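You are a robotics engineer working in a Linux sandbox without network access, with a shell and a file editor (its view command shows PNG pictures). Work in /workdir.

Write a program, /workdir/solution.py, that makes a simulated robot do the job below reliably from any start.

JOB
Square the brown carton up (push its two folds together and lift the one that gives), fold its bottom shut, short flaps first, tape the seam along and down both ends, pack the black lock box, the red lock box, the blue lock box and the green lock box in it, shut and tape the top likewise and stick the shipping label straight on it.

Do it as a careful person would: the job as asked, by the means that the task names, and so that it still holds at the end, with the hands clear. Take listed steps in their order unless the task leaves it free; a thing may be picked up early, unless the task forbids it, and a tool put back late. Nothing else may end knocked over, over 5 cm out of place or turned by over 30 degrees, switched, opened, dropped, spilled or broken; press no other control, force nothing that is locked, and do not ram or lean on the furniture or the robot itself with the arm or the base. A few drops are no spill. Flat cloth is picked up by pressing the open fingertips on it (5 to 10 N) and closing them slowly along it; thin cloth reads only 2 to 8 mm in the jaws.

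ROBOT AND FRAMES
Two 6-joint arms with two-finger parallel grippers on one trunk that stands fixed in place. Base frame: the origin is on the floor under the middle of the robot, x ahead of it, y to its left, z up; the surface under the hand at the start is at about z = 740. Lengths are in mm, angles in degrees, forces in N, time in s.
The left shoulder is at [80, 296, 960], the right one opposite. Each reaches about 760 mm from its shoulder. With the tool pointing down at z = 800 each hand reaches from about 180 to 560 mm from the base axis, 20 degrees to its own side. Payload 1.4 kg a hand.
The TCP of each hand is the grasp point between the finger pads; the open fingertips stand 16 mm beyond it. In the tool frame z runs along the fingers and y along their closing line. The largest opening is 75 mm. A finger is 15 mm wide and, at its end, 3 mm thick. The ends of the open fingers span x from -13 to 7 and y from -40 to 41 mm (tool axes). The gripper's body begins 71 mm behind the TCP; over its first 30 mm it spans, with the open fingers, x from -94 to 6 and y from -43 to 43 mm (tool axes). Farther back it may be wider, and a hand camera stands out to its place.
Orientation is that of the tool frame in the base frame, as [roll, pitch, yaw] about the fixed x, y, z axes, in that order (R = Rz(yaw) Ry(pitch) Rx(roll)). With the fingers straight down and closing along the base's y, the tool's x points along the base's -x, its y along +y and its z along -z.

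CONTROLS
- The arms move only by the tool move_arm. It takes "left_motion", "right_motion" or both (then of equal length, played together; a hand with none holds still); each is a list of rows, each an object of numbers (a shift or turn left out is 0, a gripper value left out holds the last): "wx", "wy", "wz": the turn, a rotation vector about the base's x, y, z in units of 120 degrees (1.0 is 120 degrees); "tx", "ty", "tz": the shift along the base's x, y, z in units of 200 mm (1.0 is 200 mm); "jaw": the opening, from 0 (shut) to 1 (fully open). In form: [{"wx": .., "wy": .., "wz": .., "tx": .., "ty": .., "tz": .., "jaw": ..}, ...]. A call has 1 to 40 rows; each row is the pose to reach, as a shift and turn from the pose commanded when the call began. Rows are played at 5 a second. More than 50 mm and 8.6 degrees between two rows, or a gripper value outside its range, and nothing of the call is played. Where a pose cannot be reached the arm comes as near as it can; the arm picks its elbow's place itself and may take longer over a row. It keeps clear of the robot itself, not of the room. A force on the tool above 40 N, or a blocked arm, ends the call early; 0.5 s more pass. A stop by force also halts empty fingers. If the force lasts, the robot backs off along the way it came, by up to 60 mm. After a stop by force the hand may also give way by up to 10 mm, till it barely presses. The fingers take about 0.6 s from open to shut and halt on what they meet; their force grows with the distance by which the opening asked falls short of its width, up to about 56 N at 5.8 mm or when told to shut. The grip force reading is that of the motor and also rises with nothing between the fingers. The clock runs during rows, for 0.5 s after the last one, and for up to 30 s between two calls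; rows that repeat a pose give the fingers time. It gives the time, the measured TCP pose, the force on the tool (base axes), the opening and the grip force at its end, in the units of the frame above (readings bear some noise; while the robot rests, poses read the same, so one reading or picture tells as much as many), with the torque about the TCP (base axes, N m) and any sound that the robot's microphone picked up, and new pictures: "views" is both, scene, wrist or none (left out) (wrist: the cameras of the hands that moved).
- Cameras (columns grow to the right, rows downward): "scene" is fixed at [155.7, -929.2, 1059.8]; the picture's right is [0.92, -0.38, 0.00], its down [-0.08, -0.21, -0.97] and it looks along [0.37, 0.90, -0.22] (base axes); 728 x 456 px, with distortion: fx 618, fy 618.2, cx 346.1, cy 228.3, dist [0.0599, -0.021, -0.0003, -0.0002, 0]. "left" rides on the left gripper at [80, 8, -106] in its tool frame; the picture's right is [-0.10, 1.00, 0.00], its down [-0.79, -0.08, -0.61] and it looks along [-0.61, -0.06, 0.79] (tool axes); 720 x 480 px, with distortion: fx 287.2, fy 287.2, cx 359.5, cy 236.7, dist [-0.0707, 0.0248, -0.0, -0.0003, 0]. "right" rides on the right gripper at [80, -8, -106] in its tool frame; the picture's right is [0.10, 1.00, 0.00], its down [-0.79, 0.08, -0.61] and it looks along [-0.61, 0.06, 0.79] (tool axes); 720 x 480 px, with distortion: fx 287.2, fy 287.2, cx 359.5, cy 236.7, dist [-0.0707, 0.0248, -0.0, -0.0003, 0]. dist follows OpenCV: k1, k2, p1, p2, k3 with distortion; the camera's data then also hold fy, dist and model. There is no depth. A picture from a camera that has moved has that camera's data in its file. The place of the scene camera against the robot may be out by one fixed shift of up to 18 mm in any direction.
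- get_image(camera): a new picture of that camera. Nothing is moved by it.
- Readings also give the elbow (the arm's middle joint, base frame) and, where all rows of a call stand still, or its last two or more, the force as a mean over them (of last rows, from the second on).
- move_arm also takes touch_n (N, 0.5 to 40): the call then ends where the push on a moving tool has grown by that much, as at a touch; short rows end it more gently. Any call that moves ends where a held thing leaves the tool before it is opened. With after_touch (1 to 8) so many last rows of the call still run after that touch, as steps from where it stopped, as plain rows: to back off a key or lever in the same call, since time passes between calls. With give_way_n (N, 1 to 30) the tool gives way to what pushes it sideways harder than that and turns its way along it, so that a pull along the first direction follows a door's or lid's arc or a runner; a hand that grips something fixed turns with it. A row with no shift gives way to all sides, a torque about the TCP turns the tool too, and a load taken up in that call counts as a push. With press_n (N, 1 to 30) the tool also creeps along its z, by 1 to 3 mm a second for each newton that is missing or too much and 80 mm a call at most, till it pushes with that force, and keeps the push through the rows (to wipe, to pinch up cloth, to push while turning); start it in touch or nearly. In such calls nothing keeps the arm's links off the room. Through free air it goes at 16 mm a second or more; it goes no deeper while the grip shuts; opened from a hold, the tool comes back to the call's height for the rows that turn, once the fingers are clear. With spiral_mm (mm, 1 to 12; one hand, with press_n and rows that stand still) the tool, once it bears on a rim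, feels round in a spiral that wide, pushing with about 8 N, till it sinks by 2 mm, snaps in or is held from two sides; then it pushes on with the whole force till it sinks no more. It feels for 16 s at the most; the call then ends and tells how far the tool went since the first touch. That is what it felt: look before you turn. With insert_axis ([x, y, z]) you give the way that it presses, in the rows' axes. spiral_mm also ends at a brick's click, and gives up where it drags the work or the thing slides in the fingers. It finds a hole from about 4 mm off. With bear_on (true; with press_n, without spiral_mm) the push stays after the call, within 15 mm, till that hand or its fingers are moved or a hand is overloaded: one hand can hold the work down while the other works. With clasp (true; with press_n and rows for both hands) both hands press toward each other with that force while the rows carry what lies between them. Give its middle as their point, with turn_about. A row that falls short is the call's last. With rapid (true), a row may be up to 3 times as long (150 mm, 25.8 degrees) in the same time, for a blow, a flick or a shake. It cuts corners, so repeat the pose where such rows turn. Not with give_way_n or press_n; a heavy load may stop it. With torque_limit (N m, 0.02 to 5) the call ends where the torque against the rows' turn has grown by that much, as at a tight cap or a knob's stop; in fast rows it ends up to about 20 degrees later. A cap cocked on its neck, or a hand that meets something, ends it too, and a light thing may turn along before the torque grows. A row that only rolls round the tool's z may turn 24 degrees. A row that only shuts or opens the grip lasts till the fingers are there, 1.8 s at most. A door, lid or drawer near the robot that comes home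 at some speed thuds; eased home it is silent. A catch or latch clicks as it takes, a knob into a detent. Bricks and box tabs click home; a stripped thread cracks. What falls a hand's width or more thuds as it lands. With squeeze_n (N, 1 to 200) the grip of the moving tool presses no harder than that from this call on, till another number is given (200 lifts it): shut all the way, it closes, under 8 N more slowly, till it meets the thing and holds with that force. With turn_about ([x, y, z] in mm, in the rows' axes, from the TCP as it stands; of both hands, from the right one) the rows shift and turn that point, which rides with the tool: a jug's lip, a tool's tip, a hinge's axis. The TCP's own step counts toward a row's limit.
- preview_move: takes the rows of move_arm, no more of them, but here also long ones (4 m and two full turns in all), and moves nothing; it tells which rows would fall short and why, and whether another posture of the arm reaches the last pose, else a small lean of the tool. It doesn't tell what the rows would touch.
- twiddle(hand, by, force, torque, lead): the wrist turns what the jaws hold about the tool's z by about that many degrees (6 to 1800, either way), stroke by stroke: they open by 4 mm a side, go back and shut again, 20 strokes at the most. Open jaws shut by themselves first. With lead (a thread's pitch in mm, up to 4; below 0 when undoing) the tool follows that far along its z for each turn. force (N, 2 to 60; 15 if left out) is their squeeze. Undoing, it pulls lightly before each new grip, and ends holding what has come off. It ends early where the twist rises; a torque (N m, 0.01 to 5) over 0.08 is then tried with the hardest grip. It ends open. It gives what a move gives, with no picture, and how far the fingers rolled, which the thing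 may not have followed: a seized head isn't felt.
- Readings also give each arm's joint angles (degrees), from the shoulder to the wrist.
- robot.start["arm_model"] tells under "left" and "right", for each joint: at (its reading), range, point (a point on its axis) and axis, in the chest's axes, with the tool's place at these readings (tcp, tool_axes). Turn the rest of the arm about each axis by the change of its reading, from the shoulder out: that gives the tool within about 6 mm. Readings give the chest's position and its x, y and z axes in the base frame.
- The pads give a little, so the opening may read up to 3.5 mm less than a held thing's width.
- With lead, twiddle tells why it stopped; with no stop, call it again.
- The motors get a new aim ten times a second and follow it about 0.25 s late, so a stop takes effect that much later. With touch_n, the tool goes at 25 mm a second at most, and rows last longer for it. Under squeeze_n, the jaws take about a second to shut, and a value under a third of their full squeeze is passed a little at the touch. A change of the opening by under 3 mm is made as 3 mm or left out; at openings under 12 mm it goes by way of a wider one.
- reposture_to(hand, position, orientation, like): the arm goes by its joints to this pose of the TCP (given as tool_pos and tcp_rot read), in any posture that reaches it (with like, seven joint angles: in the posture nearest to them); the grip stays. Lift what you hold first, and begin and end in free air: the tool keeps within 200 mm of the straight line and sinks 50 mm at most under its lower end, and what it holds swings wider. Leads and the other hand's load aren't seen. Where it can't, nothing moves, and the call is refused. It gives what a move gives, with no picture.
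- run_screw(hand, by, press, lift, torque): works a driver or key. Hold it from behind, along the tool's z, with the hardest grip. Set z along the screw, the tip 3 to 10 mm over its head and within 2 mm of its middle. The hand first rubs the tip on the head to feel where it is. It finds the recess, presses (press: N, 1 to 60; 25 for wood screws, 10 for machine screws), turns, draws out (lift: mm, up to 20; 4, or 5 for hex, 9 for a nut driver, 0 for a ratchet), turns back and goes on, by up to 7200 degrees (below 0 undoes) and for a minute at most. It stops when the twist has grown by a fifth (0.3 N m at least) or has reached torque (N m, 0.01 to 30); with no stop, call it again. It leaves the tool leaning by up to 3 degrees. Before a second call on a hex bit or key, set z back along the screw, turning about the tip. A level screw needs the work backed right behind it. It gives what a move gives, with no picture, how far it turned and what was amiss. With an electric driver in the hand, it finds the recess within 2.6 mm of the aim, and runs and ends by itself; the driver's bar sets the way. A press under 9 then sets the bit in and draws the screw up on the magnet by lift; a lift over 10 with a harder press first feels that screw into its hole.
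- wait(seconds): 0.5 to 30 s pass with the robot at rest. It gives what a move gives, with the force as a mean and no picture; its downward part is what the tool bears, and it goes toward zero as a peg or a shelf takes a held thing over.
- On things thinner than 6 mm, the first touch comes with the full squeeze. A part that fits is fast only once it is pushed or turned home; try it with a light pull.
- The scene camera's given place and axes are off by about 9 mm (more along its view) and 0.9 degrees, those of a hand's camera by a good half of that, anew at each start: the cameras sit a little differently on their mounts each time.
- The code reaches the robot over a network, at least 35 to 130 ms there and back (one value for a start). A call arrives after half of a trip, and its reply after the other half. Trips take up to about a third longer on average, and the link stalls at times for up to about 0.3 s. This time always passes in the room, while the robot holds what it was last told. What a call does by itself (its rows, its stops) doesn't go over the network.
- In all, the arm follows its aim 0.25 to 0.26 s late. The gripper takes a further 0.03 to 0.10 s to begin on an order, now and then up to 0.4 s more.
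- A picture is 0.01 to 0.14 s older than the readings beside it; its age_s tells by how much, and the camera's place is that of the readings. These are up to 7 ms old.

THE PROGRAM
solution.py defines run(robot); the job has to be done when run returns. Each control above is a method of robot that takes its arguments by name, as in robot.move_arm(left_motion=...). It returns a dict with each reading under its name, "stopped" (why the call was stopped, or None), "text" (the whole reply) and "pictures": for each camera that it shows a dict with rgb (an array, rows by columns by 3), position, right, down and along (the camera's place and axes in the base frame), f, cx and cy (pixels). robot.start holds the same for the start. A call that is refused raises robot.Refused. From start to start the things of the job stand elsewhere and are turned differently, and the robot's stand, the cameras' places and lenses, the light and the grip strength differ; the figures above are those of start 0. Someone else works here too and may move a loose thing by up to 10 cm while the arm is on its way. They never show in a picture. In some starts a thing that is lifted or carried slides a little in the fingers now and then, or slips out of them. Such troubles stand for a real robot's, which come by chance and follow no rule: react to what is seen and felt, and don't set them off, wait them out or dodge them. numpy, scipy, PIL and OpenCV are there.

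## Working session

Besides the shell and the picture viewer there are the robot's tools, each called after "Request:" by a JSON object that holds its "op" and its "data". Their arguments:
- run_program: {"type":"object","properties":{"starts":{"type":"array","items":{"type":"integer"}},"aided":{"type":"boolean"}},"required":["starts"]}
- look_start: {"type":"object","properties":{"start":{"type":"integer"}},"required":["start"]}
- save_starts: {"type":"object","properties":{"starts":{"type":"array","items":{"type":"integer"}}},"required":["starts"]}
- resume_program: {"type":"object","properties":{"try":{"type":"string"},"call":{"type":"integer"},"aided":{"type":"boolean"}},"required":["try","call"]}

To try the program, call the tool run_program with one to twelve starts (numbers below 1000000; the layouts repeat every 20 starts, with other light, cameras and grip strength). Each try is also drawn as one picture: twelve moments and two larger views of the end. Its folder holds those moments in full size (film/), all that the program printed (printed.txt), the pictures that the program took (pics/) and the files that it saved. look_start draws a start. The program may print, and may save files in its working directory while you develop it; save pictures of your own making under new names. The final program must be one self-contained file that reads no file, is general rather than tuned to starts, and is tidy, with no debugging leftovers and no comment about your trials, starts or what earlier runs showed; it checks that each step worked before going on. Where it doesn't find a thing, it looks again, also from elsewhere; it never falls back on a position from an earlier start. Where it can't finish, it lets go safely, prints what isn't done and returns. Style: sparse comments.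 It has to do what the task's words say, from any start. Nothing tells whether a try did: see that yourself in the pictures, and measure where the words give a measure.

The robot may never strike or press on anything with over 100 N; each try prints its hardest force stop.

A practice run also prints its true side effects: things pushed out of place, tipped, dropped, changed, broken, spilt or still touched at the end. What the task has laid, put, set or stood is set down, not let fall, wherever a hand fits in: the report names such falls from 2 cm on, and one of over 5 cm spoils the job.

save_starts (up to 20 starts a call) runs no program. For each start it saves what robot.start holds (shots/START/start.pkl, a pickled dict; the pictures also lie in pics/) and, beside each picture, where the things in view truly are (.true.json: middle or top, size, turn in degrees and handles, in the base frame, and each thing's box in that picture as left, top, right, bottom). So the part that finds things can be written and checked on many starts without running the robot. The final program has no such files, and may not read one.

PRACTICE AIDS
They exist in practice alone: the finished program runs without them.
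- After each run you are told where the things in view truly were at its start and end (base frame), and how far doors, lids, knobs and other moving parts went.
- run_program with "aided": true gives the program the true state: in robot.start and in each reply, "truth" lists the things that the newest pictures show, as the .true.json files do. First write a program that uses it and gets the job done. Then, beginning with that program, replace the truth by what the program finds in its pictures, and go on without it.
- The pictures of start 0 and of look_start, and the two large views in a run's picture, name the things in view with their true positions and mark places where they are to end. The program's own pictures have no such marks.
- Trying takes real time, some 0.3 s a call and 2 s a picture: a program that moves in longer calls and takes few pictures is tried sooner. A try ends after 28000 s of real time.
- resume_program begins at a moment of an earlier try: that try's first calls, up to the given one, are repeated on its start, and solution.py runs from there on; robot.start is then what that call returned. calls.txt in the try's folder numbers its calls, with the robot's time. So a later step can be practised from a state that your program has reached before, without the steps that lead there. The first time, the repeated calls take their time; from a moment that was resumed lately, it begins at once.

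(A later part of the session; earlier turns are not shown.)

```bash
cd /workdir/dev; wc -l core.py vision.py sight.py space.py motion.py find.py boxes.py job.py gun.py fold.py pack.py label.py main.py rig.py; cat core.py motion.py space.py
```

```text
   196 core.py
   214 vision.py
   208 sight.py
    50 space.py
   342 motion.py
   265 find.py
   141 boxes.py
   260 job.py
   199 gun.py
   213 fold.py
   148 pack.py
   149 label.py
    84 main.py
   198 rig.py
  2667 total
from contextlib import contextmanager, suppress
from functools import cached_property

import numpy as np
import cv2
from scipy.optimize import least_squares
from scipy.spatial.transform import Rotation

HANDS = ('left', 'right')
X, Y, Z = np.eye(3)
norm = np.linalg.norm


def unit(v):
    return np.asarray(v, float) / norm(v, axis=-1, keepdims=True)


def turn(axis, deg=None):
    v = np.asarray(axis, float) if deg is None else unit(axis) * np.asarray(deg, float)[..., None]
    return Rotation.from_rotvec(v.reshape(-1, 3), degrees=True).as_matrix().reshape(v.shape + (3,))


def rotvec(R):
    return Rotation.from_matrix(R.reshape(-1, 3, 3)).as_rotvec(degrees=True).reshape(R.shape[:-1])


def pose(p=(0, 0, 0), R=np.eye(3)):
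    p = np.asarray(p, float)
    T = np.zeros(np.broadcast_shapes(p.shape[:-1], R.shape[:-2]) + (4, 4))
    T[..., :3, :3], T[..., :3, 3], T[..., 3, 3] = R, p, 1
    return T


def inv(T):
    R = T[..., :3, :3].swapaxes(-1, -2)
    return pose(-(R @ T[..., :3, 3:])[..., 0], R)


def apply(T, pts):
    pts = np.asarray(pts, float)
    if T.ndim == 2:
        return pts @ T[:3, :3].T + T[:3, 3]
    return (T[..., :3, :3] @ pts[..., None])[..., 0] + T[..., :3, 3]


def shifted(T, d):
    return pose(T[..., :3, 3] + d, T[..., :3, :3])


def blend(A, B, a):
    a = np.asarray(a, float)[..., None]
    return pose(A[:3, 3] * (1 - a) + B[:3, 3] * a, turn(a * rotvec(B[:3, :3] @ A[:3, :3].T)) @ A[:3, :3])


def apart(A, B):
    cos = ((A[..., :3, :3] * B[..., :3, :3]).sum((-1, -2)) - 1) / 2
    return norm(A[..., :3, 3] - B[..., :3, 3], axis=-1), np.degrees(np.arccos(np.clip(cos, -1, 1)))


def near(A, B, mm, degrees):
    return np.less(apart(A, B), (mm, degrees)).all()


def axes(z, x=None, y=None):
    z = unit(z)
    if x is not None:
        y = np.cross(z, x)
    x = unit(np.cross(y, z))
    return np.c_[x, np.cross(z, x), z]


def heading(deg):
    return np.array([np.cos(np.radians(deg)), np.sin(np.radians(deg)), 0.])


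def bearing(v):
    return np.degrees(np.arctan2(v[1], v[0]))


def wrap(deg, period=360.):
    return (deg + period / 2) % period - period / 2


def combinations(*values):
    return [a.ravel() for a in np.meshgrid(*values, indexing='ij')]


DOWN = axes(-Z, x=-X)
LOW = np.array([-148., -88, 2, -88, 2, -118])
HIGH = np.array([173., 118, 175, 88, 178, 118])
SIDE = {'left': 1., 'right': -1.}
WRIST_TO_TCP = np.array([44., 0., 166.3])


def hinge(p, k, deg):
    T = np.zeros(np.shape(deg) + (4, 4))
    i, j = (k + 1) % 3, (k + 2) % 3
    T[..., i, i] = T[..., j, j] = np.cos(np.radians(deg))
    T[..., j, i] = np.sin(np.radians(deg))
    T[..., i, j] = -T[..., j, i]
    T[..., k, k], T[..., :3, 3], T[..., 3, 3] = 1, p, 1
    return T


FLANGE = pose(R=turn(Y, 90)) @ pose(WRIST_TO_TCP)


def chain(hand, q):
    """The frames of an arm's six links and of its tool."""
    s, q = SIDE[hand], np.moveaxis(q, -1, 0)
    out = [hinge([60, 300 * s, 960], 2, -s * q[0])]
    for joint in (([20, 0, 0], 1, q[1]), ([0, 0, 264], 1, q[2] - 90), ([245, 0, 60], 1, q[3]),
                  ([74, 0, 0], 2, s * (q[4] - 90)), ([0, 0, 0], 0, -s * q[5])):
        out.append(out[-1] @ hinge(*joint))
    return out + [out[-1] @ FLANGE]


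def fk(hand, q):
    return chain(hand, q)[-1]


def ik(hand, T):
    """Joint angles for a tool pose, and by how much (mm) the arm could still stretch."""
    s = SIDE[hand]
    x, y, z = np.moveaxis(apply(T, -WRIST_TO_TCP) - [60, 300 * s, 960], -1, 0)
    yaw = np.arctan2(y, x)
    L = hinge(0, 2, -np.degrees(yaw)) @ T
    side = np.arcsin(np.clip(L[..., 1, 2], -1, 1))
    pitch = np.arctan2(-L[..., 2, 2], L[..., 0, 2])
    roll = np.arctan2(L[..., 1, 0], L[..., 1, 1])
    r, z = np.hypot(x, y) - 20 - 74 * np.cos(pitch), z + 74 * np.sin(pitch)
    d, fore = np.hypot(r, z), np.hypot(245, 60)
    spare = 264 + fore - d
    d = np.clip(d, 20, 264 + fore)
    q1 = np.arctan2(r, z) - np.arccos(np.clip((264 ** 2 + d * d - fore ** 2) / (528 * d), -1, 1))
    q2 = np.arccos(np.clip((d * d - 264 ** 2 - fore ** 2) / (528 * fore), -1, 1)) + np.arctan2(60, 245)
    q = np.degrees(np.stack([-s * yaw, q1, q2, wrap(pitch - q1 - q2 + np.pi / 2, 2 * np.pi), np.pi / 2 + s * side, -s * roll], -1))
    return q, spare


LINK_MASSES = ((1, [0, 0, 132], 1.47), (2, [122, 0, 50], .98), (3, [50, 0, 20], .47), (4, [20, 0, 0], .4),
               (5, [90, 0, 0], .5), (6, [80, 0, -106], .08))


def joint_axes(hand, frames):
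    s = SIDE[hand]
    local = (-s * Z, Y, Y, Y, s * Z, -s * X)
    return np.stack([T[..., :3, :3] @ a for T, a in zip(frames, local)], -2), np.stack([T[..., :3, 3] for T in frames[:6]], -2)


def weight_torques(hand, q, load=None):
    frames = chain(hand, q)
    A, O = joint_axes(hand, frames)
    tau = 0
    for link, centre, mass in LINK_MASSES + ((load,) if load else ()):
        r = apply(frames[link], centre)[..., None, :] - O
        tau = tau + 9.81e-3 * mass * (A[..., 1] * r[..., 0] - A[..., 0] * r[..., 1]) * (np.arange(6) <= link)
    return tau


class ArmModel:
    """Maps motor readings to true poses: joint offsets (6), camera mount (6), joint give per N m (6), base (6)."""
    MEAN = np.array([0.] * 12 + [0, .05, .05, .5, .9, 1.] + [0, -.9, 0, 0, 0, 0])
    SPREAD = np.array([3, 2, 2, 4, 3, 6] + [.5] * 3 + [3.5] * 3 + [1e-3, .04, .08, .3, .4, .3] + [.5, .5, 1e-3] + [30.] * 3)

    def __init__(self, hand):
        self.hand = hand
        self.par = self.MEAN.copy()
        self.load = None

    def base(self):
        foot = pose([60, 300 * SIDE[self.hand], 960])
        return foot @ pose(self.par[21:], turn(self.par[18:21])) @ inv(foot)

    def error(self, q):
        return self.par[:6] + self.par[12:18] * weight_torques(self.hand, q, self.load)

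    def placed(self, q):
        return self.base() @ fk(self.hand, q + self.error(q))

    def true(self, read):
        return self.placed(ik(self.hand, read)[0])

    def joints(self, true):
        q = ik(self.hand, inv(self.base()) @ true)[0]
        return q - self.error(q - self.par[:6])

    def room(self, true):
        """Degrees left to the nearest joint limit; negative where the pose is out of reach."""
        q, spare = ik(self.hand, inv(self.base()) @ true)
        q = q - self.par[:6]
        return np.min([(q - LOW).min(-1), (HIGH - q).min(-1), np.where(spare < 0, spare - 8, 99), q[..., 2] - 22], 0)

    def camera(self, read, told):
        mount = inv(read) @ told
        return self.true(read) @ mount @ pose(self.par[9:12], turn(self.par[6:9]))


STIFFNESS = np.array([80., 80, 80, 10, 10, 10])
STICTION = np.array([.25, .7, .6, .65, .6, .45])
TIP = np.array([-1.5, 0, 16.5])
NOTHING = np.zeros((0, 4))


class Failed(Exception):
    pass


class Stopped(Failed):
    pass


def facing(yaw=0, tilt=0, side=0, roll=0):
    """Tool axes: fingers down, tilted forward, swung to the left, rolled, and all that turned about the vertical."""
    return turn(Z, yaw) @ turn(X, side) @ turn(-Y, tilt) @ DOWN @ turn(Z, roll)


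def tip_at(p, R, point=TIP):
    return pose(p, R) @ pose(-np.asarray(point, float))


RESTS = {h: pose([60, 300 * s, 0], turn(Z, s * np.arange(0, 81, 10))) @ pose([180, 30 * s, 990], facing(0, 15)) for h, s in SIDE.items()}


class Arm(ArmModel):
    """An arm's wanted joints, with the leads that make up for joint friction and for the force to be exerted."""

    def __init__(self, hand, read):
        super().__init__(hand)
        self.read = self.aim = read
        self.q = ik(hand, read)[0]
        self.lead, self.push, self.point = np.zeros(6), np.zeros(3), TIP
        self.width, self.held = 75., NOTHING

    @property
    def now(self):
        q = ik(self.hand, self.read)[0]
        return self.placed(q - self.par[12:18] * (self.lever(q) @ self.push))

    @property
    def goal(self):
        return self.placed(self.q)

    @property
    def tip(self):
        return apply(self.now, self.point)

    @property
    def lag(self):
        return apply(self.goal, self.point) - self.tip

    @property
    def idle(self):
        return self.load is None and not self.push.any() and not .8 < self.width < 8

    def balls(self, T, width=None):
        return balls(self.hand, T, np.r_[hand_balls(self.hand, self.width if width is None else width), self.held])

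    def hold(self, grip, balls, middle=(0, 0, 0), mass=0):
        """Takes on a thing, given by its spheres and its weight in its own frame, in which the tool is at grip."""
        self.load = (6, apply(inv(grip), middle), mass)
        self.held = np.c_[apply(inv(grip), balls[:, :3]), balls[:, 3]]

    @contextmanager
    def supposing(self, **values):
        before = {name: getattr(self, name) for name in values}
        self.__dict__.update(values)
        try:
            yield
        finally:
            self.__dict__.update(before)

    def drop(self):
        self.held, self.load, self.point = NOTHING, None, TIP

    def lever(self, q):
        frames = chain(self.hand, q)
        A, O = joint_axes(self.hand, frames)
        return np.cross(A, apply(frames[6], self.point)[..., None, :] - O) / 1000

    def borne(self, q):
        return weight_torques(self.hand, q) - weight_torques(self.hand, q, self.load) if self.load else 0

    def step(self, q, push):
        self.lead = np.clip(self.lead + 2 * (q - self.q), -.8 * STICTION, .8 * STICTION)
        self.q, self.push = q, push
        return fk(self.hand, np.clip(q + self.lead + self.ahead(q), LOW, HIGH))

    def ahead(self, q):
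        torque = self.lever(q) @ self.push
        return np.degrees((torque + self.borne(q)) / STIFFNESS) + self.par[12:18] * torque

    def exerted(self):
        """The force on the surroundings, from how far the joints trail their aim."""
        q = ik(self.hand, self.read)[0]
        torque = STIFFNESS * np.radians(ik(self.hand, self.aim)[0] - q - self.lead) - self.borne(q)
        w = 1 / (STIFFNESS * np.radians(STICTION))
        return np.linalg.lstsq(self.lever(q) * w[:, None], torque * w, rcond=None)[0]

    def rest(self):
        self.aim, self.q = self.read, ik(self.hand, self.read)[0]
        self.lead, self.push = np.zeros(6), np.zeros(3)

    def within_reach(self, T):
        room = self.room(T)
        if room.min() < 0:
            raise Failed(f'the {self.hand} hand cannot reach {T[room.argmin(), :3, 3].round()}')
        return self.joints(T)


class Body:
    """Both arms, moved in the true base frame."""

    def __init__(self, robot):
        self.robot, self.reply = robot, robot.start
        self.arms = {h: Arm(h, self.reading(h)) for h in HANDS}
        self.left, self.right = self.arms['left'], self.arms['right']
        self.blocks, self.carrying = dict(FURNITURE), None

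    def reading(self, h):
        return pose(self.reply[h + '_tool_pos'], Rotation.from_euler('xyz', self.reply[h + '_tcp_rot'], degrees=True).as_matrix())

    def take(self, reply):
        self.reply = reply
        for h, arm in self.arms.items():
            arm.read, arm.width = self.reading(h), reply[h + '_gripper_width']

    def view(self, h):
        arm = self.arms[h]
        view = View(self.reply['pictures'][h], h, arm.read, arm.width)
        view.T = arm.camera(view.read, view.told)
        return view

    def other(self, h):
        return self.right if h == 'left' else self.left

    def arm_gap(self, left, right, widths=(None, None)):
        """Room between the arms, both as they truly stand and as the robot's own guard reckons."""
        true, aimed = [], []
        for arm, T, width in zip((self.left, self.right), (left, right), widths):
            q = arm.joints(T)
            true += arm.balls(T, width)
            with arm.supposing(held=NOTHING):
                aimed += guarded(*arm.balls(fk(arm.hand, q + arm.ahead(q)), width))
        return np.minimum(ball_gap(*true), ball_gap(*aimed) - 10)

    def gaps(self, h, T, skip=(), width=None, alone=False):
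        """Room between an arm and each thing, itself and, last, the other arm."""
        P, r = self.arms[h].balls(T, width)
        gaps = [block_gap(P[..., 4:, :], r[4:], *b) for name, b in self.blocks.items() if not name.startswith(skip)]
        gaps.append(ball_gap(P[..., :4, :], r[:4], P[..., 9:, :], r[9:]) + 10)
        if not alone:
            gaps.append(ball_gap(*guarded(P, r), *guarded(*self.other(h).balls(self.other(h).goal))) - 15)
        return np.array(gaps)

    def clearance(self, *args):
        return self.gaps(*args).min(0)

    def play(self, paths, jaw=None, push=None, hold=0, views=None, **options):
        n = max(len(p) for p in paths.values())
        options = {'squeeze_n': 200, **options} if jaw else options
        aims = {}
        for h, path in paths.items():
            arm = self.arms[h]
            before, after = arm.push, np.asarray((push or {}).get(h, arm.push), float)
            aims[h] = [arm.step(path[min(i, len(path) - 1)], before + (after - before) * min(1, (i + 1) / n)) for i in range(n + hold)]
        rows, last = [], {h: self.arms[h].aim for h in paths}
        for i in range(n + hold):
            parts = int(max(max(np.array(apart(last[h], aims[h][i])) / [49, 8.4]) for h in paths)) + 1
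            rows += [{h: blend(last[h], aims[h][i], (k + 1) / parts) for h in paths} for k in range(parts)]
            last = rows[-1]
        for k in range(0, len(rows), 40):
            args = dict(options, views=views) if views and k + 40 >= len(rows) else dict(options)
            for h in paths:
                arm, args[h + '_motion'] = self.arms[h], []
                A = arm.aim
                for row in rows[k:k + 40]:
                    arm.aim = T = row[h]
                    v = np.r_[rotvec(T[:3, :3] @ A[:3, :3].T) / 120, (T[:3, 3] - A[:3, 3]) / 200]
                    args[h + '_motion'].append(dict(zip(('wx', 'wy', 'wz', 'tx', 'ty', 'tz'), map(float, v))))
                    if h in (jaw or {}):
                        args[h + '_motion'][-1]['jaw'] = float(np.clip(jaw[h] / 75, 0, 1))
            self.take(self.robot.move_arm(**args))
            if self.reply['stopped'] or any('out of reach' in key for key in self.reply):
                for h in paths:
                    self.arms[h].rest()
                raise Stopped(self.reply['stopped'] or 'an arm fell short of its aim')

    def go(self, left=None, right=None, speed=150., spin=38., rows=1, **options):
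        """Straight moves through the given poses; two hands keep step with each other."""
        given = {h: np.reshape(g, (-1, 4, 4)) for h, g in zip(HANDS, (left, right)) if g is not None}
        goals = {h: np.concatenate([[self.arms[h].goal], g]) for h, g in zip(given, np.broadcast_arrays(*given.values()))}
        steps = [apart(g[:-1], g[1:]) for g in goals.values()]
        times = np.r_[0, np.cumsum(np.max([np.maximum(d / speed, a / spin) for d, a in steps], 0) + 1e-4)]
        at = np.interp(np.linspace(0, times[-1], max(int(5 * times[-1]) + 1, rows) + 1)[1:], times, np.arange(len(times)))
        index = np.minimum(at.astype(int), len(times) - 2)
        return self.play({h: self.arms[h].within_reach(np.array([blend(g[i], g[i + 1], a - i) for i, a in zip(index, at)]))
                          for h, g in goals.items()}, **options)

    def stay(self, *hands, **options):
        return self.play({h: [self.arms[h].q] for h in hands}, **options)

    def release(self, h, width):
        """Lets the surface take the weight over, then opens."""
        self.arms[h].drop()
        self.carrying = None
        self.stay(h, hold=1)
        self.stay(h, jaw={h: width}, hold=2)

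    def above(self, h, height):
        """The hand's pose raised, and leant as far as its reach demands."""
        arm = self.arms[h]
        out = np.cross(unit((arm.goal[:3, 3] - [60, 300 * SIDE[h], 0]) * [1, 1, 0]), Z)
        T = pose(arm.goal[:3, 3] + height * Z, turn(out, np.arange(0, 31, 3)) @ arm.goal[:3, :3])
        return T[np.argmax(np.minimum(arm.room(T), 3))]

    def between(self, h, a, b, speed=230., spin=40.):
        T = fk(h, np.linspace(a, b, 11))
        d, turned = apart(T[:-1], T[1:])
        return np.linspace(a, b, int(50 * max(d.max() / speed, turned.max() / spin)) + 2)[1:]

    def route(self, h, goal, skip=(), width=None):
        print('   TIGHT', h, self.count, self.gaps(h, goal, skip, width).argmin(), self.clearance(h, goal, skip, width).round()) if self.clearance(h, goal, skip, width) < -3 else 0  # dev
        for margin in (25, 18, 12, 5, 0) if self.clearance(h, goal, skip, width) > -14 else ():
            path = self.search(h, goal, skip, width, margin)
            if path is not None:
                return path
        raise Failed(f'no free way for the {h} hand to {goal[:3, 3].round()}')

    def search(self, h, goal, skip, width, margin):
        """The shortest free way in joint space over at most two out of many random stops."""
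        arm, rng = self.arms[h], np.random.default_rng(margin)
        ends = np.array([arm.goal, goal])
        a, b = arm.q, arm.within_reach(ends[1:])[0]
        tight = self.gaps(h, ends, skip, width)[:, None] - 3

        def clear(q):
            T = arm.placed(q)
            need = (tight + margin / 80 * norm(T[:, None, :3, 3] - ends[:, :3, 3], axis=-1)).min(2)
            return (self.gaps(h, T, skip, width) - np.minimum(need, margin)).min(0)

        if clear(self.between(h, a, b, 80, 20)).min() >= 0:
            return self.between(h, a, b)

        def passable(A, B):
            A, B = np.broadcast_arrays(A, B)
            ok = np.ones(len(A), bool)
            for t in (8, 1, 15, 4, 12, 2, 6, 10, 14, 3, 5, 7, 9, 11, 13):
                if ok.any():
                    ok[ok] = clear(A[ok] + (B - A)[ok] * t / 16) >= 0
            return ok

        T = blend(*ends, np.clip(rng.uniform(-.6, 1.6, 240), 0, 1))
        shift = rng.uniform(0, 160, (240, 1)) * Z - rng.uniform(0, 70, (240, 1)) * T[:, :3, 2] + rng.normal(0, 35, (240, 3))
        T = pose(T[:, :3, 3] + shift, turn(rng.normal(0, 8, (240, 3))) @ T[:, :3, :3])
        loose = a + (b - a) * rng.random((120, 1)) + rng.normal(0, 1, (120, 6)) * rng.uniform(5, 35, (120, 1))
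        stops = np.r_[arm.joints(T[arm.room(T) > 0]), loose[((loose > LOW + 5) & (loose < HIGH - 8)).all(1) & (loose[:, 2] > 25)]]
        stops = stops[clear(stops) > 0]
        A, B = np.r_[[a], stops[passable(a, stops)]], np.r_[[b], stops[passable(b, stops)]]
        far = lambda d: norm(d * [2, 2, 1.5, 1, 1, .7], axis=-1)
        order = np.argsort((far(A - a)[:, None] + far(A[:, None] - B) + far(B - b)).ravel())
        for part in (order[:80], order[80:1600:12], rng.permutation(order)[:200]):
            i, j = np.divmod(part, len(B))
            ok = passable(A[i], B[j])
            for p, q in zip(A[i[ok]], B[j[ok]]):
                legs = [leg for leg in ((a, p), (p, q), (q, b)) if far(leg[0] - leg[1]) > 0]
                if all(clear(self.between(h, *leg, 80, 20)).min() >= -2 for leg in legs):
                    return np.concatenate([self.between(h, *leg) for leg in legs])
        return None

    def free_route(self, h, goal, skip, width):
        """A route, for which the other arm steps aside if it is idle and in the way."""
        arm, other = self.arms[h], self.other(h)
        if other.idle:
            if self.gaps(h, goal, skip, width)[-1] > 8:
                with suppress(Failed):
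                    return self.route(h, goal, skip, width)
            with arm.supposing(q=arm.joints(goal)):
                aside = self.resting_pose(other.hand)
            print('   aside', other.hand, self.count, aside[:3, 3])  # dev
            self.play({other.hand: self.route(other.hand, aside)})
        return self.route(h, goal, skip, width)

    def travel(self, left=None, right=None, skip=(), **options):
        """Free moves round all known things; both hands at once where their ways stay apart."""
        goals = {h: g for h, g in zip(HANDS, (left, right)) if g is not None}
        widths = {h: max(self.arms[h].width, options.get('jaw', {}).get(h, 0)) for h in goals}
        if len(goals) == 1:
            (h, goal), = goals.items()
            return self.play({h: self.free_route(h, goal, skip, widths[h])}, **options)
        first = max(HANDS, key=lambda h: self.clearance(h, goals[h], skip))
        second, arm = self.other(first).hand, self.arms[first]
        paths = {first: self.route(first, goals[first], skip, widths[first])}
        with arm.supposing(q=paths[first][-1]):
            paths[second] = self.route(second, goals[second], skip, widths[second])
        for delay in range(0, len(paths[first]) + 4, 4):
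            both = {first: paths[first], second: np.r_[np.tile(self.arms[second].q, (delay, 1)), paths[second]]}
            rows = np.arange(max(map(len, both.values())))
            gap = self.arm_gap(*[self.arms[h].placed(both[h][np.minimum(rows, len(both[h]) - 1)]) for h in HANDS])
            if gap.min() >= min(25, gap[0], gap[-1]) - 2:
                break
        return self.play(both, **options)

    def resting_pose(self, h):
        return RESTS[h][np.argmax(np.minimum(self.clearance(h, RESTS[h]), 35))]

    def park(self, *hands):
        goals = {h: self.resting_pose(h) for h in hands if apart(self.arms[h].goal, RESTS[h])[0].min() > 5}
        if goals:
            self.travel(**goals)

    def ranked(self, h, T, skip=(), width=None, bonus=0., alone=True, most=15, count=200):
        """The tool paths T[i] that are within reach and free, best first, with their scores."""
        room = np.minimum(self.arms[h].room(T).min(1), 15)
        steady = np.abs(np.diff(ik(h, T)[0], axis=1)).max((1, 2), initial=0) < 45
        order = np.argsort(-room - bonus)
        order = order[((room > 2) & steady)[order]]
        found = []
        for k in range(0, min(len(order), 1600), 40):
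            i = order[k:k + 40]
            gap = self.clearance(h, T[i], skip, width, alone).min(1)
            found += [(min(r, g / most * 15) + b, j) for j, r, g, b in zip(i, room[i], gap, (bonus + 0 * room)[i]) if g > 0]
            if len(found) >= count:
                break
        return sorted(found, reverse=True)

    def pair(self, paths, ranks, widths=(0, 0)):
        """Of two hands' ranked paths, the best two that keep apart."""
        pairs = sorted(((a + b, i, j) for a, i in ranks['left'] for b, j in ranks['right']), reverse=True)
        pairs = np.array(pairs[:60] + pairs[60::max(len(pairs) // 240, 1)]).reshape(-1, 3)
        best = (-999, None, None)
        for k in range(0, len(pairs), 20):
            score, i, j = pairs[k:k + 20].T
            i, j = i.astype(int), j.astype(int)
            gap = self.arm_gap(paths['left'][i], paths['right'][j], widths).min(1)
            score = np.where(gap > 4, score + np.minimum(gap, 20), -999)
            best = max(best, (score.max(), i[score.argmax()], j[score.argmax()]), key=lambda b: b[0])
        return best


def finger_balls(width):
    rows = ((14, 2, 4.5, -4), (7, 2.5, 4, -11), (0, 3, 3.5, -17), (-10, 4.5, 2, -26), (-21, 6, .5, -35), (-39, 10, -3, -58), (-56, 12, -5, -88))
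    return np.array([[x, s * (width / 2 + r), z, r] for z, r, a, b in rows for x in np.linspace(a, b, int((a - b) / (r + 9)) + 2) for s in (1, -1)])


def hand_balls(hand, width):
    """Spheres (x, y, z, radius) that cover the gripper and its camera, in the tool frame."""
    rail = [[x, y, -76, 11] for x in np.linspace(-84, -4, 5) for y in (-33, -11, 11, 33)]
    motor = [[-44, 0, z, 30] for z in (-112, -138, -166)] + [[-84, 0, -96, 14]]
    camera = [[x, 4 * SIDE[hand], -118, 7] for x in range(-5, 66, 10)] + [[88, 8 * SIDE[hand], -116, 21]]
    return np.r_[finger_balls(width), rail, motor, camera]


LINK_BALLS = ((1, [[0, 0, z, 42] for z in (70, 135, 200, 264)]), (2, [[x, 0, 63, 41] for x in (50, 100, 150, 200, 240)]),
              (3, [[0, 0, 0, 42], [30, 0, 35, 39], [58, 0, 63, 39], [74, 0, 35, 30], [74, 0, 75, 30]]))


def balls(hand, T, on_tool):
    frames = chain(hand, ik(hand, T)[0])[:6] + [T]
    parts = [(frames[link][..., None, :, :], np.array(b, float)) for link, b in LINK_BALLS + ((6, on_tool),)]
    return np.concatenate([apply(F, b[:, :3]) for F, b in parts], -2), np.concatenate([b[:, 3] for F, b in parts])


def guarded(P, r):
    """The robot's own guard takes the links to be thicker than they are."""
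    return P, r + 18 * (np.arange(len(r)) < 14)


def block(T, lo, hi):
    lo, hi = np.array(lo, float), np.array(hi, float)
    return T @ pose((lo + hi) / 2), (hi - lo) / 2


def block_gap(P, r, frame, half):
    d = np.abs(apply(inv(frame), P)) - half
    return (norm(np.maximum(d, 0), axis=-1) + np.minimum(d.max(-1), 0) - r).min(-1)


def ball_gap(P, r, Q, s):
    d = (P * P).sum(-1)[..., None] + (Q * Q).sum(-1)[..., None, :] - 2 * P @ Q.swapaxes(-1, -2)
    return (np.sqrt(np.maximum(d, 0)) - r[:, None] - s).min((-1, -2))


FURNITURE = {'table': block(pose(), [-500, -1500, 0], [1500, 1500, TABLE]),
             'platform': block(pose(), [-200, -420, 0], [163, 420, 912]),
             'trunk': block(pose(), [-200, -200, 900], [30, 200, 1500]),
             'left foot': block(pose([60, 300, 900]), [-55, -55, 0], [55, 55, 100]),
             'right foot': block(pose([60, -300, 900]), [-55, -55, 0], [55, 55, 100])}
```

```bash
cd /workdir/dev; cat find.py boxes.py
```

```text
LONG, WIDE, TALL, FLAP, CARD = 223., 153., 91., 75., 3.5
SIDES = (0, 90, 180, 270)
OPEN, SHUT = (0, 0, 0, 0), (90, 90, 90, 90)


def carton_pose(x, y, yaw, height=None):
    """The middle of the carton's walls, z toward the end that is worked on: standing, or (no height) lying with that end toward the robot."""
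    if height is None:
        return pose([x, y, TABLE + (WIDE + CARD) / 2], turn(Z, yaw) @ turn(Y, -90))
    return pose([x, y, TABLE + height], turn(Z, yaw))


def flap_pose(side, angle):
    """A flap's frame in the carton's: origin on its crease, z toward its edge, x outward. Side is the wall's bearing."""
    across, up = (WIDE / 2, TALL / 2) if side % 180 == 0 else (LONG / 2, TALL / 2 - CARD)
    return pose(R=turn(Z, side)) @ pose([across, 0, up], turn(-Y, angle))


def outline(below):
    return np.transpose(combinations([-WIDE / 2 - 2, WIDE / 2 + 2], [-LONG / 2 - 2, LONG / 2 + 2], [-TALL / 2 - below, TALL / 2 + FLAP]))


def carton_blocks(K, flaps, below):
    blocks = {'carton inside': block(K, [-WIDE / 2, -LONG / 2, -TALL / 2 - below], [WIDE / 2, LONG / 2, TALL / 2])}
    for side, angle in zip(SIDES, flaps):
        half = (LONG if side % 180 == 0 else WIDE) / 2
        blocks[f'carton wall {side}'] = block(K @ flap_pose(side, 0), [-2, -half, -TALL - below], [2, half, 0])
        blocks[f'carton flap {side:03}'] = block(K @ flap_pose(side, angle), [-2, 2 - half, 0], [2, half - 2, FLAP])
    return blocks


def carton_shape(lying, below, shut=False):
    """Values: x, y, yaw, how far the walls are out of square, and the angles of the four flaps."""
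    def faces(p):
        c, s = np.cos(np.radians(p[3])), np.sin(np.radians(p[3]))
        out = []
        for side, angle in zip(SIDES, p[4:]):
            half, F = (LONG if side % 180 == 0 else WIDE) / 2, flap_pose(side, 0)
            low = F[2, 3] + TALL / 2 + below - CARD * (side % 180 > 0 and below == FLAP)
            out += [apply(F, rectangle(-low, 0, -half - 1.5, half + 1.5, CARD / 2)[:, ::-1]),
                    apply(flap_pose(side, angle), rectangle(0, FLAP, 2 - half, half - 2, CARD / 2 * shut)[:, ::-1])]
        K = shifted(carton_pose(*p[:3]), (c - 1) * WIDE / 2 * Z) if lying else carton_pose(*p[:3], TALL / 2 + below)
        return apply(K, np.array(out) @ np.array([[c, s, 0], Y, Z]))
    return Shape(faces, [like_card], 12, [30, 30, 15, 15 if lying else 3 if below == FLAP else .5] + [2 if shut else 12] * 4)


LOOKS = ((330, 330, 1010, 0, 12, 0, 0), (300, 400, 1000, 40, 15, 0, 0), (330, 300, 980, -50, 20, 0, 0), (400, 330, 950, -75, 40, 0, 0),
         (380, 200, 930, -17, 5, 0, 100), (430, 200, 980, -20, 30, -25, 0), (500, 100, 940, -24, 45, 0, 90), (380, 60, 960, -30, 20, 10, 0),
         (320, 120, 1030, -10, 30, 0, 0), (420, 120, 960, 35, 25, 0, 0), (370, 40, 920, -40, 5, 0, -100), (480, 40, 940, -32, 45, 0, -90),
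         (330, 240, 920, 0, 25, -30, 0), (370, 440, 990, 25, 5, 0, 0), (190, 530, 1020, 55, 2, 0, 0))
BOX = np.array([95., 56., 36.])
COLOURS = ('black', 'red', 'blue', 'green')


class Seeing(Body):
    """Knows where the things are, and looks for them."""

    def __init__(self, robot):
        super().__init__(robot)
        self.carton, self.taped, self.packed = None, 0, []

    def seen(self, past_load=True):
        views = [self.view(h) for h in HANDS if h in self.reply.get('pictures', {})]
        for view in views:
            arm, other = self.arms[view.hand], self.other(view.hand)
            view.hide_balls(*other.balls(other.now))
            if past_load:
                view.hide_balls(apply(arm.now, arm.held[:, :3]), arm.held[:, 3] + 6)
        return views

    def sweep(self, looks):
        views = []
        for i in range(len(looks)):
            goals = {}
            for h, k in (('right', i), ('left', (i + len(looks) // 2) % len(looks))):
                x, y, z, yaw, tilt, side, roll = looks[k]
                s = SIDE[h]
                T = pose([60, 300 * s, 0], turn(Z, -s * np.arange(0, 81, 4))) @ pose([x - 60, (y - 300) * s, z], facing(yaw * s, tilt, side * s, roll * s))
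                goals[h] = T[np.argmax(block_gap(*self.arms[h].balls(T, 0), *self.blocks['wall']) > 5)]
            self.travel(**goals, hold=2, jaw={h: 0 for h in HANDS}, views='wrist')
            views += self.seen()
        return views

    def survey(self):
        """Pictures of the table from many sides, which also tell how the arms truly stand."""
        self.blocks['unknown'] = block(pose(), [-500, -900, 0], [900, 900, TABLE + 110])
        self.blocks['wall'] = block(pose(), [-500, 410, 0], [1500, 900, 2000])
        views = self.seen()
        for looks in (LOOKS, np.add(LOOKS, [-25, 10, -10, 8, 5, 0, 0])[::2]):
            views += self.sweep(looks)
            missing = self.take_stock(views) if calibrate(views, self.arms) else ['table']
            if not missing:
                del self.blocks['unknown']
                self.find_gun()
                self.home = self.gun
                return views
        raise Failed('not found: ' + ', '.join(missing))

    def take_stock(self, views):
        def found(shape, z, middle, span, turns, least, count=1):
            plan = Plan(views, TABLE + z)
            fits = [shape.fit([plan], p) for p in shape.search([plan], np.array(middle, float), span, turns, count)]
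            return [p for p, share, length in sorted(fits, key=lambda f: f[2]) if share > least], plan

        self.top = table_outline(Plan(views, TABLE, 3.))
        corners = cv2.approxPolyDP(self.top, 15, True)[:, 0].astype(float)
        for a, b in zip(corners, np.roll(corners, -1, 0)):
            if norm(b - a) > 200 and abs(wrap(bearing(b - a) - 160)) < 45:
                self.blocks['wall'] = block(place([*a, bearing(b - a)]), [-1500, -500, 0], [1500, -8, 2000])
        self.boxes, self.label, self.flat, self.gun = {}, None, None, None
        for p in found(LABEL_TOP, 75, [540, 80, -90], (320, 400), np.arange(-90, 90, 7.5), .85, 2)[0]:
            self.put_label(place(p))
        places, plan = found(BOX_TOP, 36, [480, 60, 0], (340, 420), np.arange(0, 180, 7.5), .85, 8)
        for p in places:
            if self.label is None or norm(p[:2] - self.label[:2, 3]) > 75:
                self.put_box(box_colour([plan], place(p)), place(p))
        for p in found(FLAT_CARTON, 10, [420, -80, 0], 240, np.arange(-90, 90, 5), .65)[0]:
            self.put_flat(place(p))
        for p in found(GUN, 52, [350, -400, 0], (350, 300), np.arange(-90, 90, 6), .4, 2)[0]:
            self.put_gun(place(p))
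        some = [v for v in views if v.hand == 'right'][::2]
        p, share, length = LEAFLET.fit(views, LEAFLET.search(some, np.array([680, -320, -110.]), (250, 330), np.arange(-60, 61, 6))[0])
        if share > .4:
            self.blocks['leaflet'] = block(place(p) @ pose(-98 * Y, turn(X, -30)), [-212, 0, -5], [212, 150, 302])
            self.leaflet = place(p)  # dev
        things = {'label': self.label, 'carton': self.flat, 'tape gun': self.gun, **{c + ' box': self.boxes.get(c) for c in COLOURS}}
        return [name for name, F in things.items() if F is None]

    def on_table(self, P):
        """How far inside the table's edge these points lie."""
        corners = self.top[:, 0].astype(float)
        inward = unit(np.roll(corners, -1, 0) - corners) @ [[0, 1], [-1, 0]]
        return (P[..., :2] @ inward.T - (corners * inward).sum(1)).min(-1)

    def watch(self, target, hands=HANDS, far=330., rise=55., swing=0., skip=(), **options):
        """Pictures of a point, each from as near to the wanted distance and direction as there is room."""
        azimuth, height, roll, out = combinations(np.arange(-60, 61, 15), np.arange(35, 86, 10), np.arange(-60, 61, 20), [.7, .85, 1, 1.2])
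        line, goals = turn(-Y, 17) @ Z, {}
        for h in hands:
            other, toward = self.other(h), bearing(target - [60, 300 * SIDE[h], 0])
            R = facing(toward + azimuth, 73 - height) @ turn(line, roll)
            T = pose(target, R) @ pose(-far * out[:, None] * line - [80, 8 * SIDE[h], -106])
            bonus = -np.abs(height - rise) / 3 - np.abs(azimuth - swing * SIDE[h]) / 8 - np.abs(roll) / 10 - 20 * np.abs(out - 1)
            with other.supposing(q=other.joints(goals[other.hand]) if goals else other.q):
                goals.update({h: T[i] for score, i in self.ranked(h, T[:, None], skip, None, bonus, False, 40, 40)[:1]})
        if not goals:
            return []
        self.travel(**goals, skip=skip, hold=2, views='wrist', **options)
        return self.seen()

    def find(self, name, target, spot, views=(), hands=HANDS, far=330., **options):
        """What spot makes of the given pictures or, failing that, of new ones from several sides."""
        for look in (None, (far, 55, 0), (far + 70, 70, 30), (far + 100, 45, -30)):
            views = self.watch(target, hands, *look, **options) if look else views
            for some in [views] * bool(views) + [[view] for view in views] * (len(views) > 1):
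                found = spot(some)
                if found is not None:
                    return found
        raise Failed(f'the {name} cannot be found')

    def find_flat(self, views=()):
        """Like the other finders: true where the thing is still near the place that it was known at."""
        C, spot = self.flat, lambda views: FLAT_CARTON.spot(views, placing(self.flat), (.65, 450))
        self.put_flat(place(self.find('flat carton', apply(C, -75 * Y), spot, views, far=380.)))
        return near(C, self.flat, 12, 4)

    def find_box(self, colour, views=(), hands=HANDS):
        B = self.boxes[colour]
        spot = lambda views: BOX_TOP.spot(views, placing(B), (.8, 130), 130, np.arange(-90, 90, 7.5), lambda p: box_colour(views, place(p)) == colour)
        self.put_box(colour, place(self.find(colour + ' box', apply(B, 36 * Z), spot, views, hands)))
        return near(B, self.boxes[colour], 12, 8)

    def find_gun(self, views=()):
        F = self.gun
        if not (views and GUN.stays(views, placing(F))):
            spot = lambda views: GUN.spot(views, placing(F), (.65, 300), turns=np.arange(-120, 121, 6))
            self.put_gun(place(self.find('tape gun', apply(F, [-30, 0, 40]), spot, (), ('right',), 300.)))
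        return near(F, self.gun, 10, 5)

    @property
    def lying(self):
        return self.carton[2, 2] < .5

    @property
    def shut(self):
        return min(self.flaps.values()) > 80

    @property
    def carton_place(self):
        return np.array([*self.carton[:2, 3], bearing(self.carton[:3, 1]) - 90])

    def put_fitted(self, p, lying, below):
        self.shear = p[3]
        self.put_carton(carton_pose(*p[:3], None if lying else TALL / 2 + below), p[4:], below)

    def find_carton(self, views=(), hands=HANDS):
        K, guess = self.carton, [*self.carton_place, self.shear, *self.flaps.values()]
        shape = carton_shape(self.lying, self.below, self.shut)
        self.shape = shape  # dev
        if not (views and shape.stays(views, guess)):
            p = self.find('carton', K[:3, 3], lambda views: shape.spot(views, guess, (.6, 400)), (), hands, 380.)
            self.put_fitted(p, self.lying, self.below)
        return near(K, self.carton, 10, 4)

    def inspect_carton(self):
        """Finds the carton however it may have come to rest and however its flaps stand."""
        below = 2 if self.taped else FLAP
        postures = [(self.lying, self.below, self.flaps.values())] + [(False, below, flaps) for flaps in (OPEN, (0, 70, 0, 70), (45, 80, 45, 80))]
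        postures += [] if self.packed else [(True, below, OPEN), (False, FLAP, SHUT)]
        merit = lambda fit: fit[1] ** 2 * fit[2]

        def spot(views):
            fits = []
            for lying, below, flaps in postures:
                shape = carton_shape(lying, below, min(flaps) > 80)
                p = shape.spot(views, [*self.carton_place, 0, *flaps], (.3, 300), 140)
                fits += [] if p is None else [(*shape.fit(views, p), lying, below)]
            best = max(fits, key=merit, default=(None, 0))
            for k in range(4, 8) if fits else ():
                tries = [np.where(np.arange(8) == k, angle, best[0]) for angle in (0, 22, 45, 68, 90)]
                best = max([best] + [(*carton_shape(*best[3:], min(p[4:]) > 80).fit(views, p), *best[3:]) for p in tries], key=merit)
            print('   inspect', self.count, [(round(f[1], 2), round(f[2])) for f in fits], best)  # dev
            return best if best[1] > .6 else None

        p, share, length, lying, below = self.find('carton', self.carton[:3, 3], spot, far=400.)
        self.put_fitted(p, lying, below)
        self.state()  # dev

    def arrive(self, goals, find, **options):
        """Travels to the goals and looks from there whether the thing to be handled is still in its place."""
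        self.travel(**goals, hold=2, views='wrist', **options)
        if not find(self.seen()):
            return False
        away = {h: T for h, T in goals.items() if not near(self.arms[h].goal, T, 5, 5)}
        if away:
            self.travel(**away, hold=2, views='wrist', **options)
        return True

    def put_box(self, colour, B):
        self.boxes[colour] = B
        self.blocks[colour] = block(B, BOX * [-.5, -.5, 0], BOX * [.5, .5, 1])

    def put_gun(self, F):
        self.gun = F
        self.blocks['gun roll'] = block(F, [-19, -47, 0], [89, 61, 58])
        self.blocks['gun handle'] = block(F, [-153, -31, 0], [0, -7, 48])
        self.blocks['gun head'] = block(F, [60, -64, 0], [154, -20, 58])

    def put_label(self, F):
        self.label = F
        self.blocks['feeder'] = block(F, [-60, -33, 0], [60, 86, 75])
        self.blocks['label'] = block(F, [-38, -57, 72], [38, 57, 76])

    def put_flat(self, C):
        self.flat = C
        self.blocks['carton'] = block(C, [-122, -262, 0], [122, 112, 13])

    def put_carton(self, K, flaps=OPEN, below=FLAP):
        for colour in self.packed:
            self.put_box(colour, K @ inv(self.carton) @ self.boxes[colour])
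        self.carton, self.flaps, self.below = K, dict(zip(SIDES, flaps)), below
        self.blocks.pop('carton', None)
        self.blocks.update(carton_blocks(K, flaps, below))


BOX_MASS = .2
BOX_BALLS = np.array([[x, y, 18, 18] for x in (-30, 0, 30) for y in (-10, 10)] +
                     [[x, y, z, 5] for x in (-43, 0, 43) for y in (-23.5, 23.5) for z in (5, 31)])


def box_grip(lean, offset, way_round=0, depth=17):
    """The tool in a box's frame, its fingers on the long sides."""
    lean, offset, way_round, depth = np.broadcast_arrays(lean, offset, way_round, depth)
    return pose(R=turn(Z, way_round)) @ tip_at(np.stack([offset, 0 * offset, BOX[2] - depth], -1), turn(-Y, lean) @ axes(-Z, x=X))


def over(T):
    """Short ways down to these tool poses."""
    return np.stack([shifted(T @ pose(-35 * Z), 25 * Z), shifted(T, 24 * Z), T], -3)


def askew(side):
    return pose(18 * Z, turn(X, side)) @ pose(-18 * Z)


class Boxes(Seeing):
    """Finds room on the table and moves the lock boxes."""

    def room_for(self, F, lo, hi, skip):
        """How far a footprint at the places F stays from the other things."""
        P = apply(F[..., None, :, :], ring(rectangle(lo[0], hi[0], lo[1], hi[1], 12), 10))
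        return np.min([block_gap(P, 0, *b) for name, b in self.blocks.items() if not name.startswith(('table', *skip))], 0)

    def box_gap(self, B, blocks):
        P = apply(B[..., None, :, :], BOX_BALLS[:, :3])
        return np.min([block_gap(P, BOX_BALLS[:, 3], *b) for b in blocks], 0)

    def choose_work_place(self):
        """Where the carton is to stand, and what has to stay free for it."""
        x, y, yaw = combinations([410, 425, 440], np.arange(-165, -84, 10), [39])
        F = pose(np.c_[x, y, 0 * x + TABLE], turn(Z, yaw))
        skip = ('carton', 'platform', *COLOURS)
        room = np.minimum(self.room_for(F, [-90, -120], [155, 120], skip), 50) + np.minimum(self.room_for(F, [-30, -200], [30, 0], (*skip, 'gun')), 50)
        edge = self.on_table(apply(F[:, None], rectangle(-90, 90, -115, 115))).min(1)
        self.work = F[np.argmax(room + np.minimum(edge, 20) * 3 - np.hypot(x - 425, y + 135) / 3)]
        self.zone = block(self.work, [-95, -125, 0], [155, 125, 36])
        print('work', placing(self.work), room.max(), edge.max())  # dev
        self.make_room([self.zone])

    def make_room(self, blocks):
        for colour in sorted(set(COLOURS) - set(self.packed), key=lambda c: self.box_gap(self.boxes[c], blocks)):
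            if self.box_gap(self.boxes[colour], blocks) < 5:
                self.move_box(colour, self.free_places(colour, blocks))

    def free_places(self, colour, avoid=(), grip=None):
        """Places for a box on the table, best first; with a grip, those at which the right hand can take it so."""
        x, y, yaw = combinations(np.arange(235, 690, 25), np.arange(-385, 400, 25), np.arange(0, 360 if grip is not None else 180, 20))
        B = pose(np.c_[x, y, 0 * x + TABLE], turn(Z, yaw))
        room = self.box_gap(B, [self.zone, *avoid] + [b for name, b in self.blocks.items() if name not in ('table', colour)])
        sides = self.box_gap(B[:, None] @ pose([[0, 30, 0], [0, -30, 0]]), [b for name, b in self.blocks.items() if name not in ('table', colour)]).min(1)
        usable = (room > 18) & (sides > 0) & (self.on_table(B[:, :3, 3]) > 60)
        B, bonus = B[usable], np.minimum(room, 50)[usable] / 10
        if grip is None:
            handy = [np.abs(norm(B[:, :2, 3] - [60, 300 * SIDE[h]], axis=1) - 380) / 40 + np.abs(B[:, 1, 3] - 150) / 60 - bonus for h in HANDS]
            return B[np.transpose([np.argsort(cost)[:160:4] for cost in handy]).ravel()]
        return B[[i for score, i in self.ranked('right', over(B @ grip), (colour, 'table'), 75, bonus + np.minimum(B[:, 1, 3], 0) / 25)[:120:2]]]

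    def hold_box(self, h, grip):
        self.grip = grip
        self.arms[h].hold(grip, BOX_BALLS, 18 * Z, BOX_MASS)

    def take_box(self, h, colour, grip, side=0):
        """False where the box is no longer where it was, or is missed."""
        arm, above = self.arms[h], over(self.boxes[colour] @ askew(side) @ grip)[0]
        if not self.arrive({h: above}, lambda views: self.find_box(colour, views), jaw={h: 75}):
            return False
        B, share, length = BOX_TOP.carried([v for v in self.seen() if v.hand == h], self.boxes[colour], [8, 8, 5, .1, .1, 3], np.zeros((1, 6)))
        print('   close', (B - self.boxes[colour])[:3, 3], round(share, 2), round(length))  # dev
        way = over((B if share > .8 and length > 200 else self.boxes[colour]) @ askew(side) @ grip)
        self.go(**{h: way[1:]}, speed=60, hold=1)
        if norm(arm.lag) < 12:
            self.stay(h, jaw={h: 0}, hold=4, squeeze_n=20)
        if not 51 < arm.width < 59:
            self.stay(h, jaw={h: 75}, hold=2)
            self.go(**{h: way[1::-1]}, speed=70)
            return False
        del self.blocks[colour]
        self.carrying = colour
        self.hold_box(h, grip)
        self.go(**{h: way[1::-1]}, speed=70, hold=1, views='wrist')
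        self.check_box(h)
        return True

    def check_box(self, h):
        """Looks how the box sits in the fingers."""
        arm = self.arms[h]
        if arm.width < 45:
            raise Failed(f'the {self.carrying} box has left the fingers')
        B, slips = arm.now @ inv(self.grip), [[x, 0, z, 0, 0, 0] for x in (0, -8, 8) for z in (0, -6)]
        seen, share, length = BOX_TOP.carried(self.seen(False), B, [10, 1.5, 5, 1.5, 6, 1.5], slips)
        print('   in hand', self.carrying, (inv(B) @ seen)[:3, 3], rotvec((inv(B) @ seen)[:3, :3]), round(share, 2), round(length))  # dev
        if share > .8 and length > 100:
            along = B @ pose(apply(inv(B) @ seen, 36 * Z) * X)
            self.hold_box(h, inv(along if near(along @ pose(36 * Z), seen @ pose(36 * Z), 5, 6) else seen) @ arm.now)
        self.show_box(h, self.carrying)  # dev

    def plan_move(self, colour, places):
        lean, offset, way_round, side = combinations(np.arange(-60, 61, 10), [-20, 0, 20], [0, 180], [-24, -16, -8, 0, 8, 16, 24])
        grips = box_grip(lean, offset, way_round, 20)
        ease = -np.abs(side) - np.abs(lean) / 15 - np.abs(offset) / 10
        options = []
        for h in HANDS:
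            found = self.ranked(h, over(self.boxes[colour] @ askew(side) @ grips), (colour, 'table'), 75, ease, False, 8)
            if not found or not len(places):
                continue
            score, i = np.array(found[:40]).T
            k, j = combinations(np.arange(len(i)), np.arange(2 * len(places)))
            i, goals = i.astype(int)[k], places[j // 2] @ pose(R=turn(Z, 180. * (j % 2)))
            options += [(s, h, grips[i[n]], side[i[n]], goals[n])
                        for s, n in self.ranked(h, over(goals @ grips[i]), (colour, 'table'), 70, score[k] - j / 24, False, count=20)[:1]]
        if not options:
            raise Failed(f'no way to move the {colour} box')
        return max(options, key=lambda o: o[0])

    def move_box(self, colour, places):
        """Sets a box down at one of these places, the earlier the better."""
        for attempt in range(5):
            self.park(*HANDS)
            score, h, grip, side, goal = self.plan_move(colour, places)
            print('move', colour, h, score, side, placing(goal))  # dev
            if self.take_box(h, colour, grip, side):
                return self.set_box(h, goal)
        raise Failed(f'the {colour} box cannot be taken')

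    def set_box(self, h, goal):
        colour = self.carrying
        self.travel(**{h: over(goal @ self.grip)[0]}, views='wrist')
        self.check_box(h)
        way = over(goal @ self.grip)
        self.go(**{h: way[1:]}, speed=50, hold=1)
        self.release(h, 75)
        self.put_box(colour, goal)
        self.go(**{h: way[1::-1]}, speed=80, hold=1, views='wrist')
        self.find_box(colour, self.seen())
```

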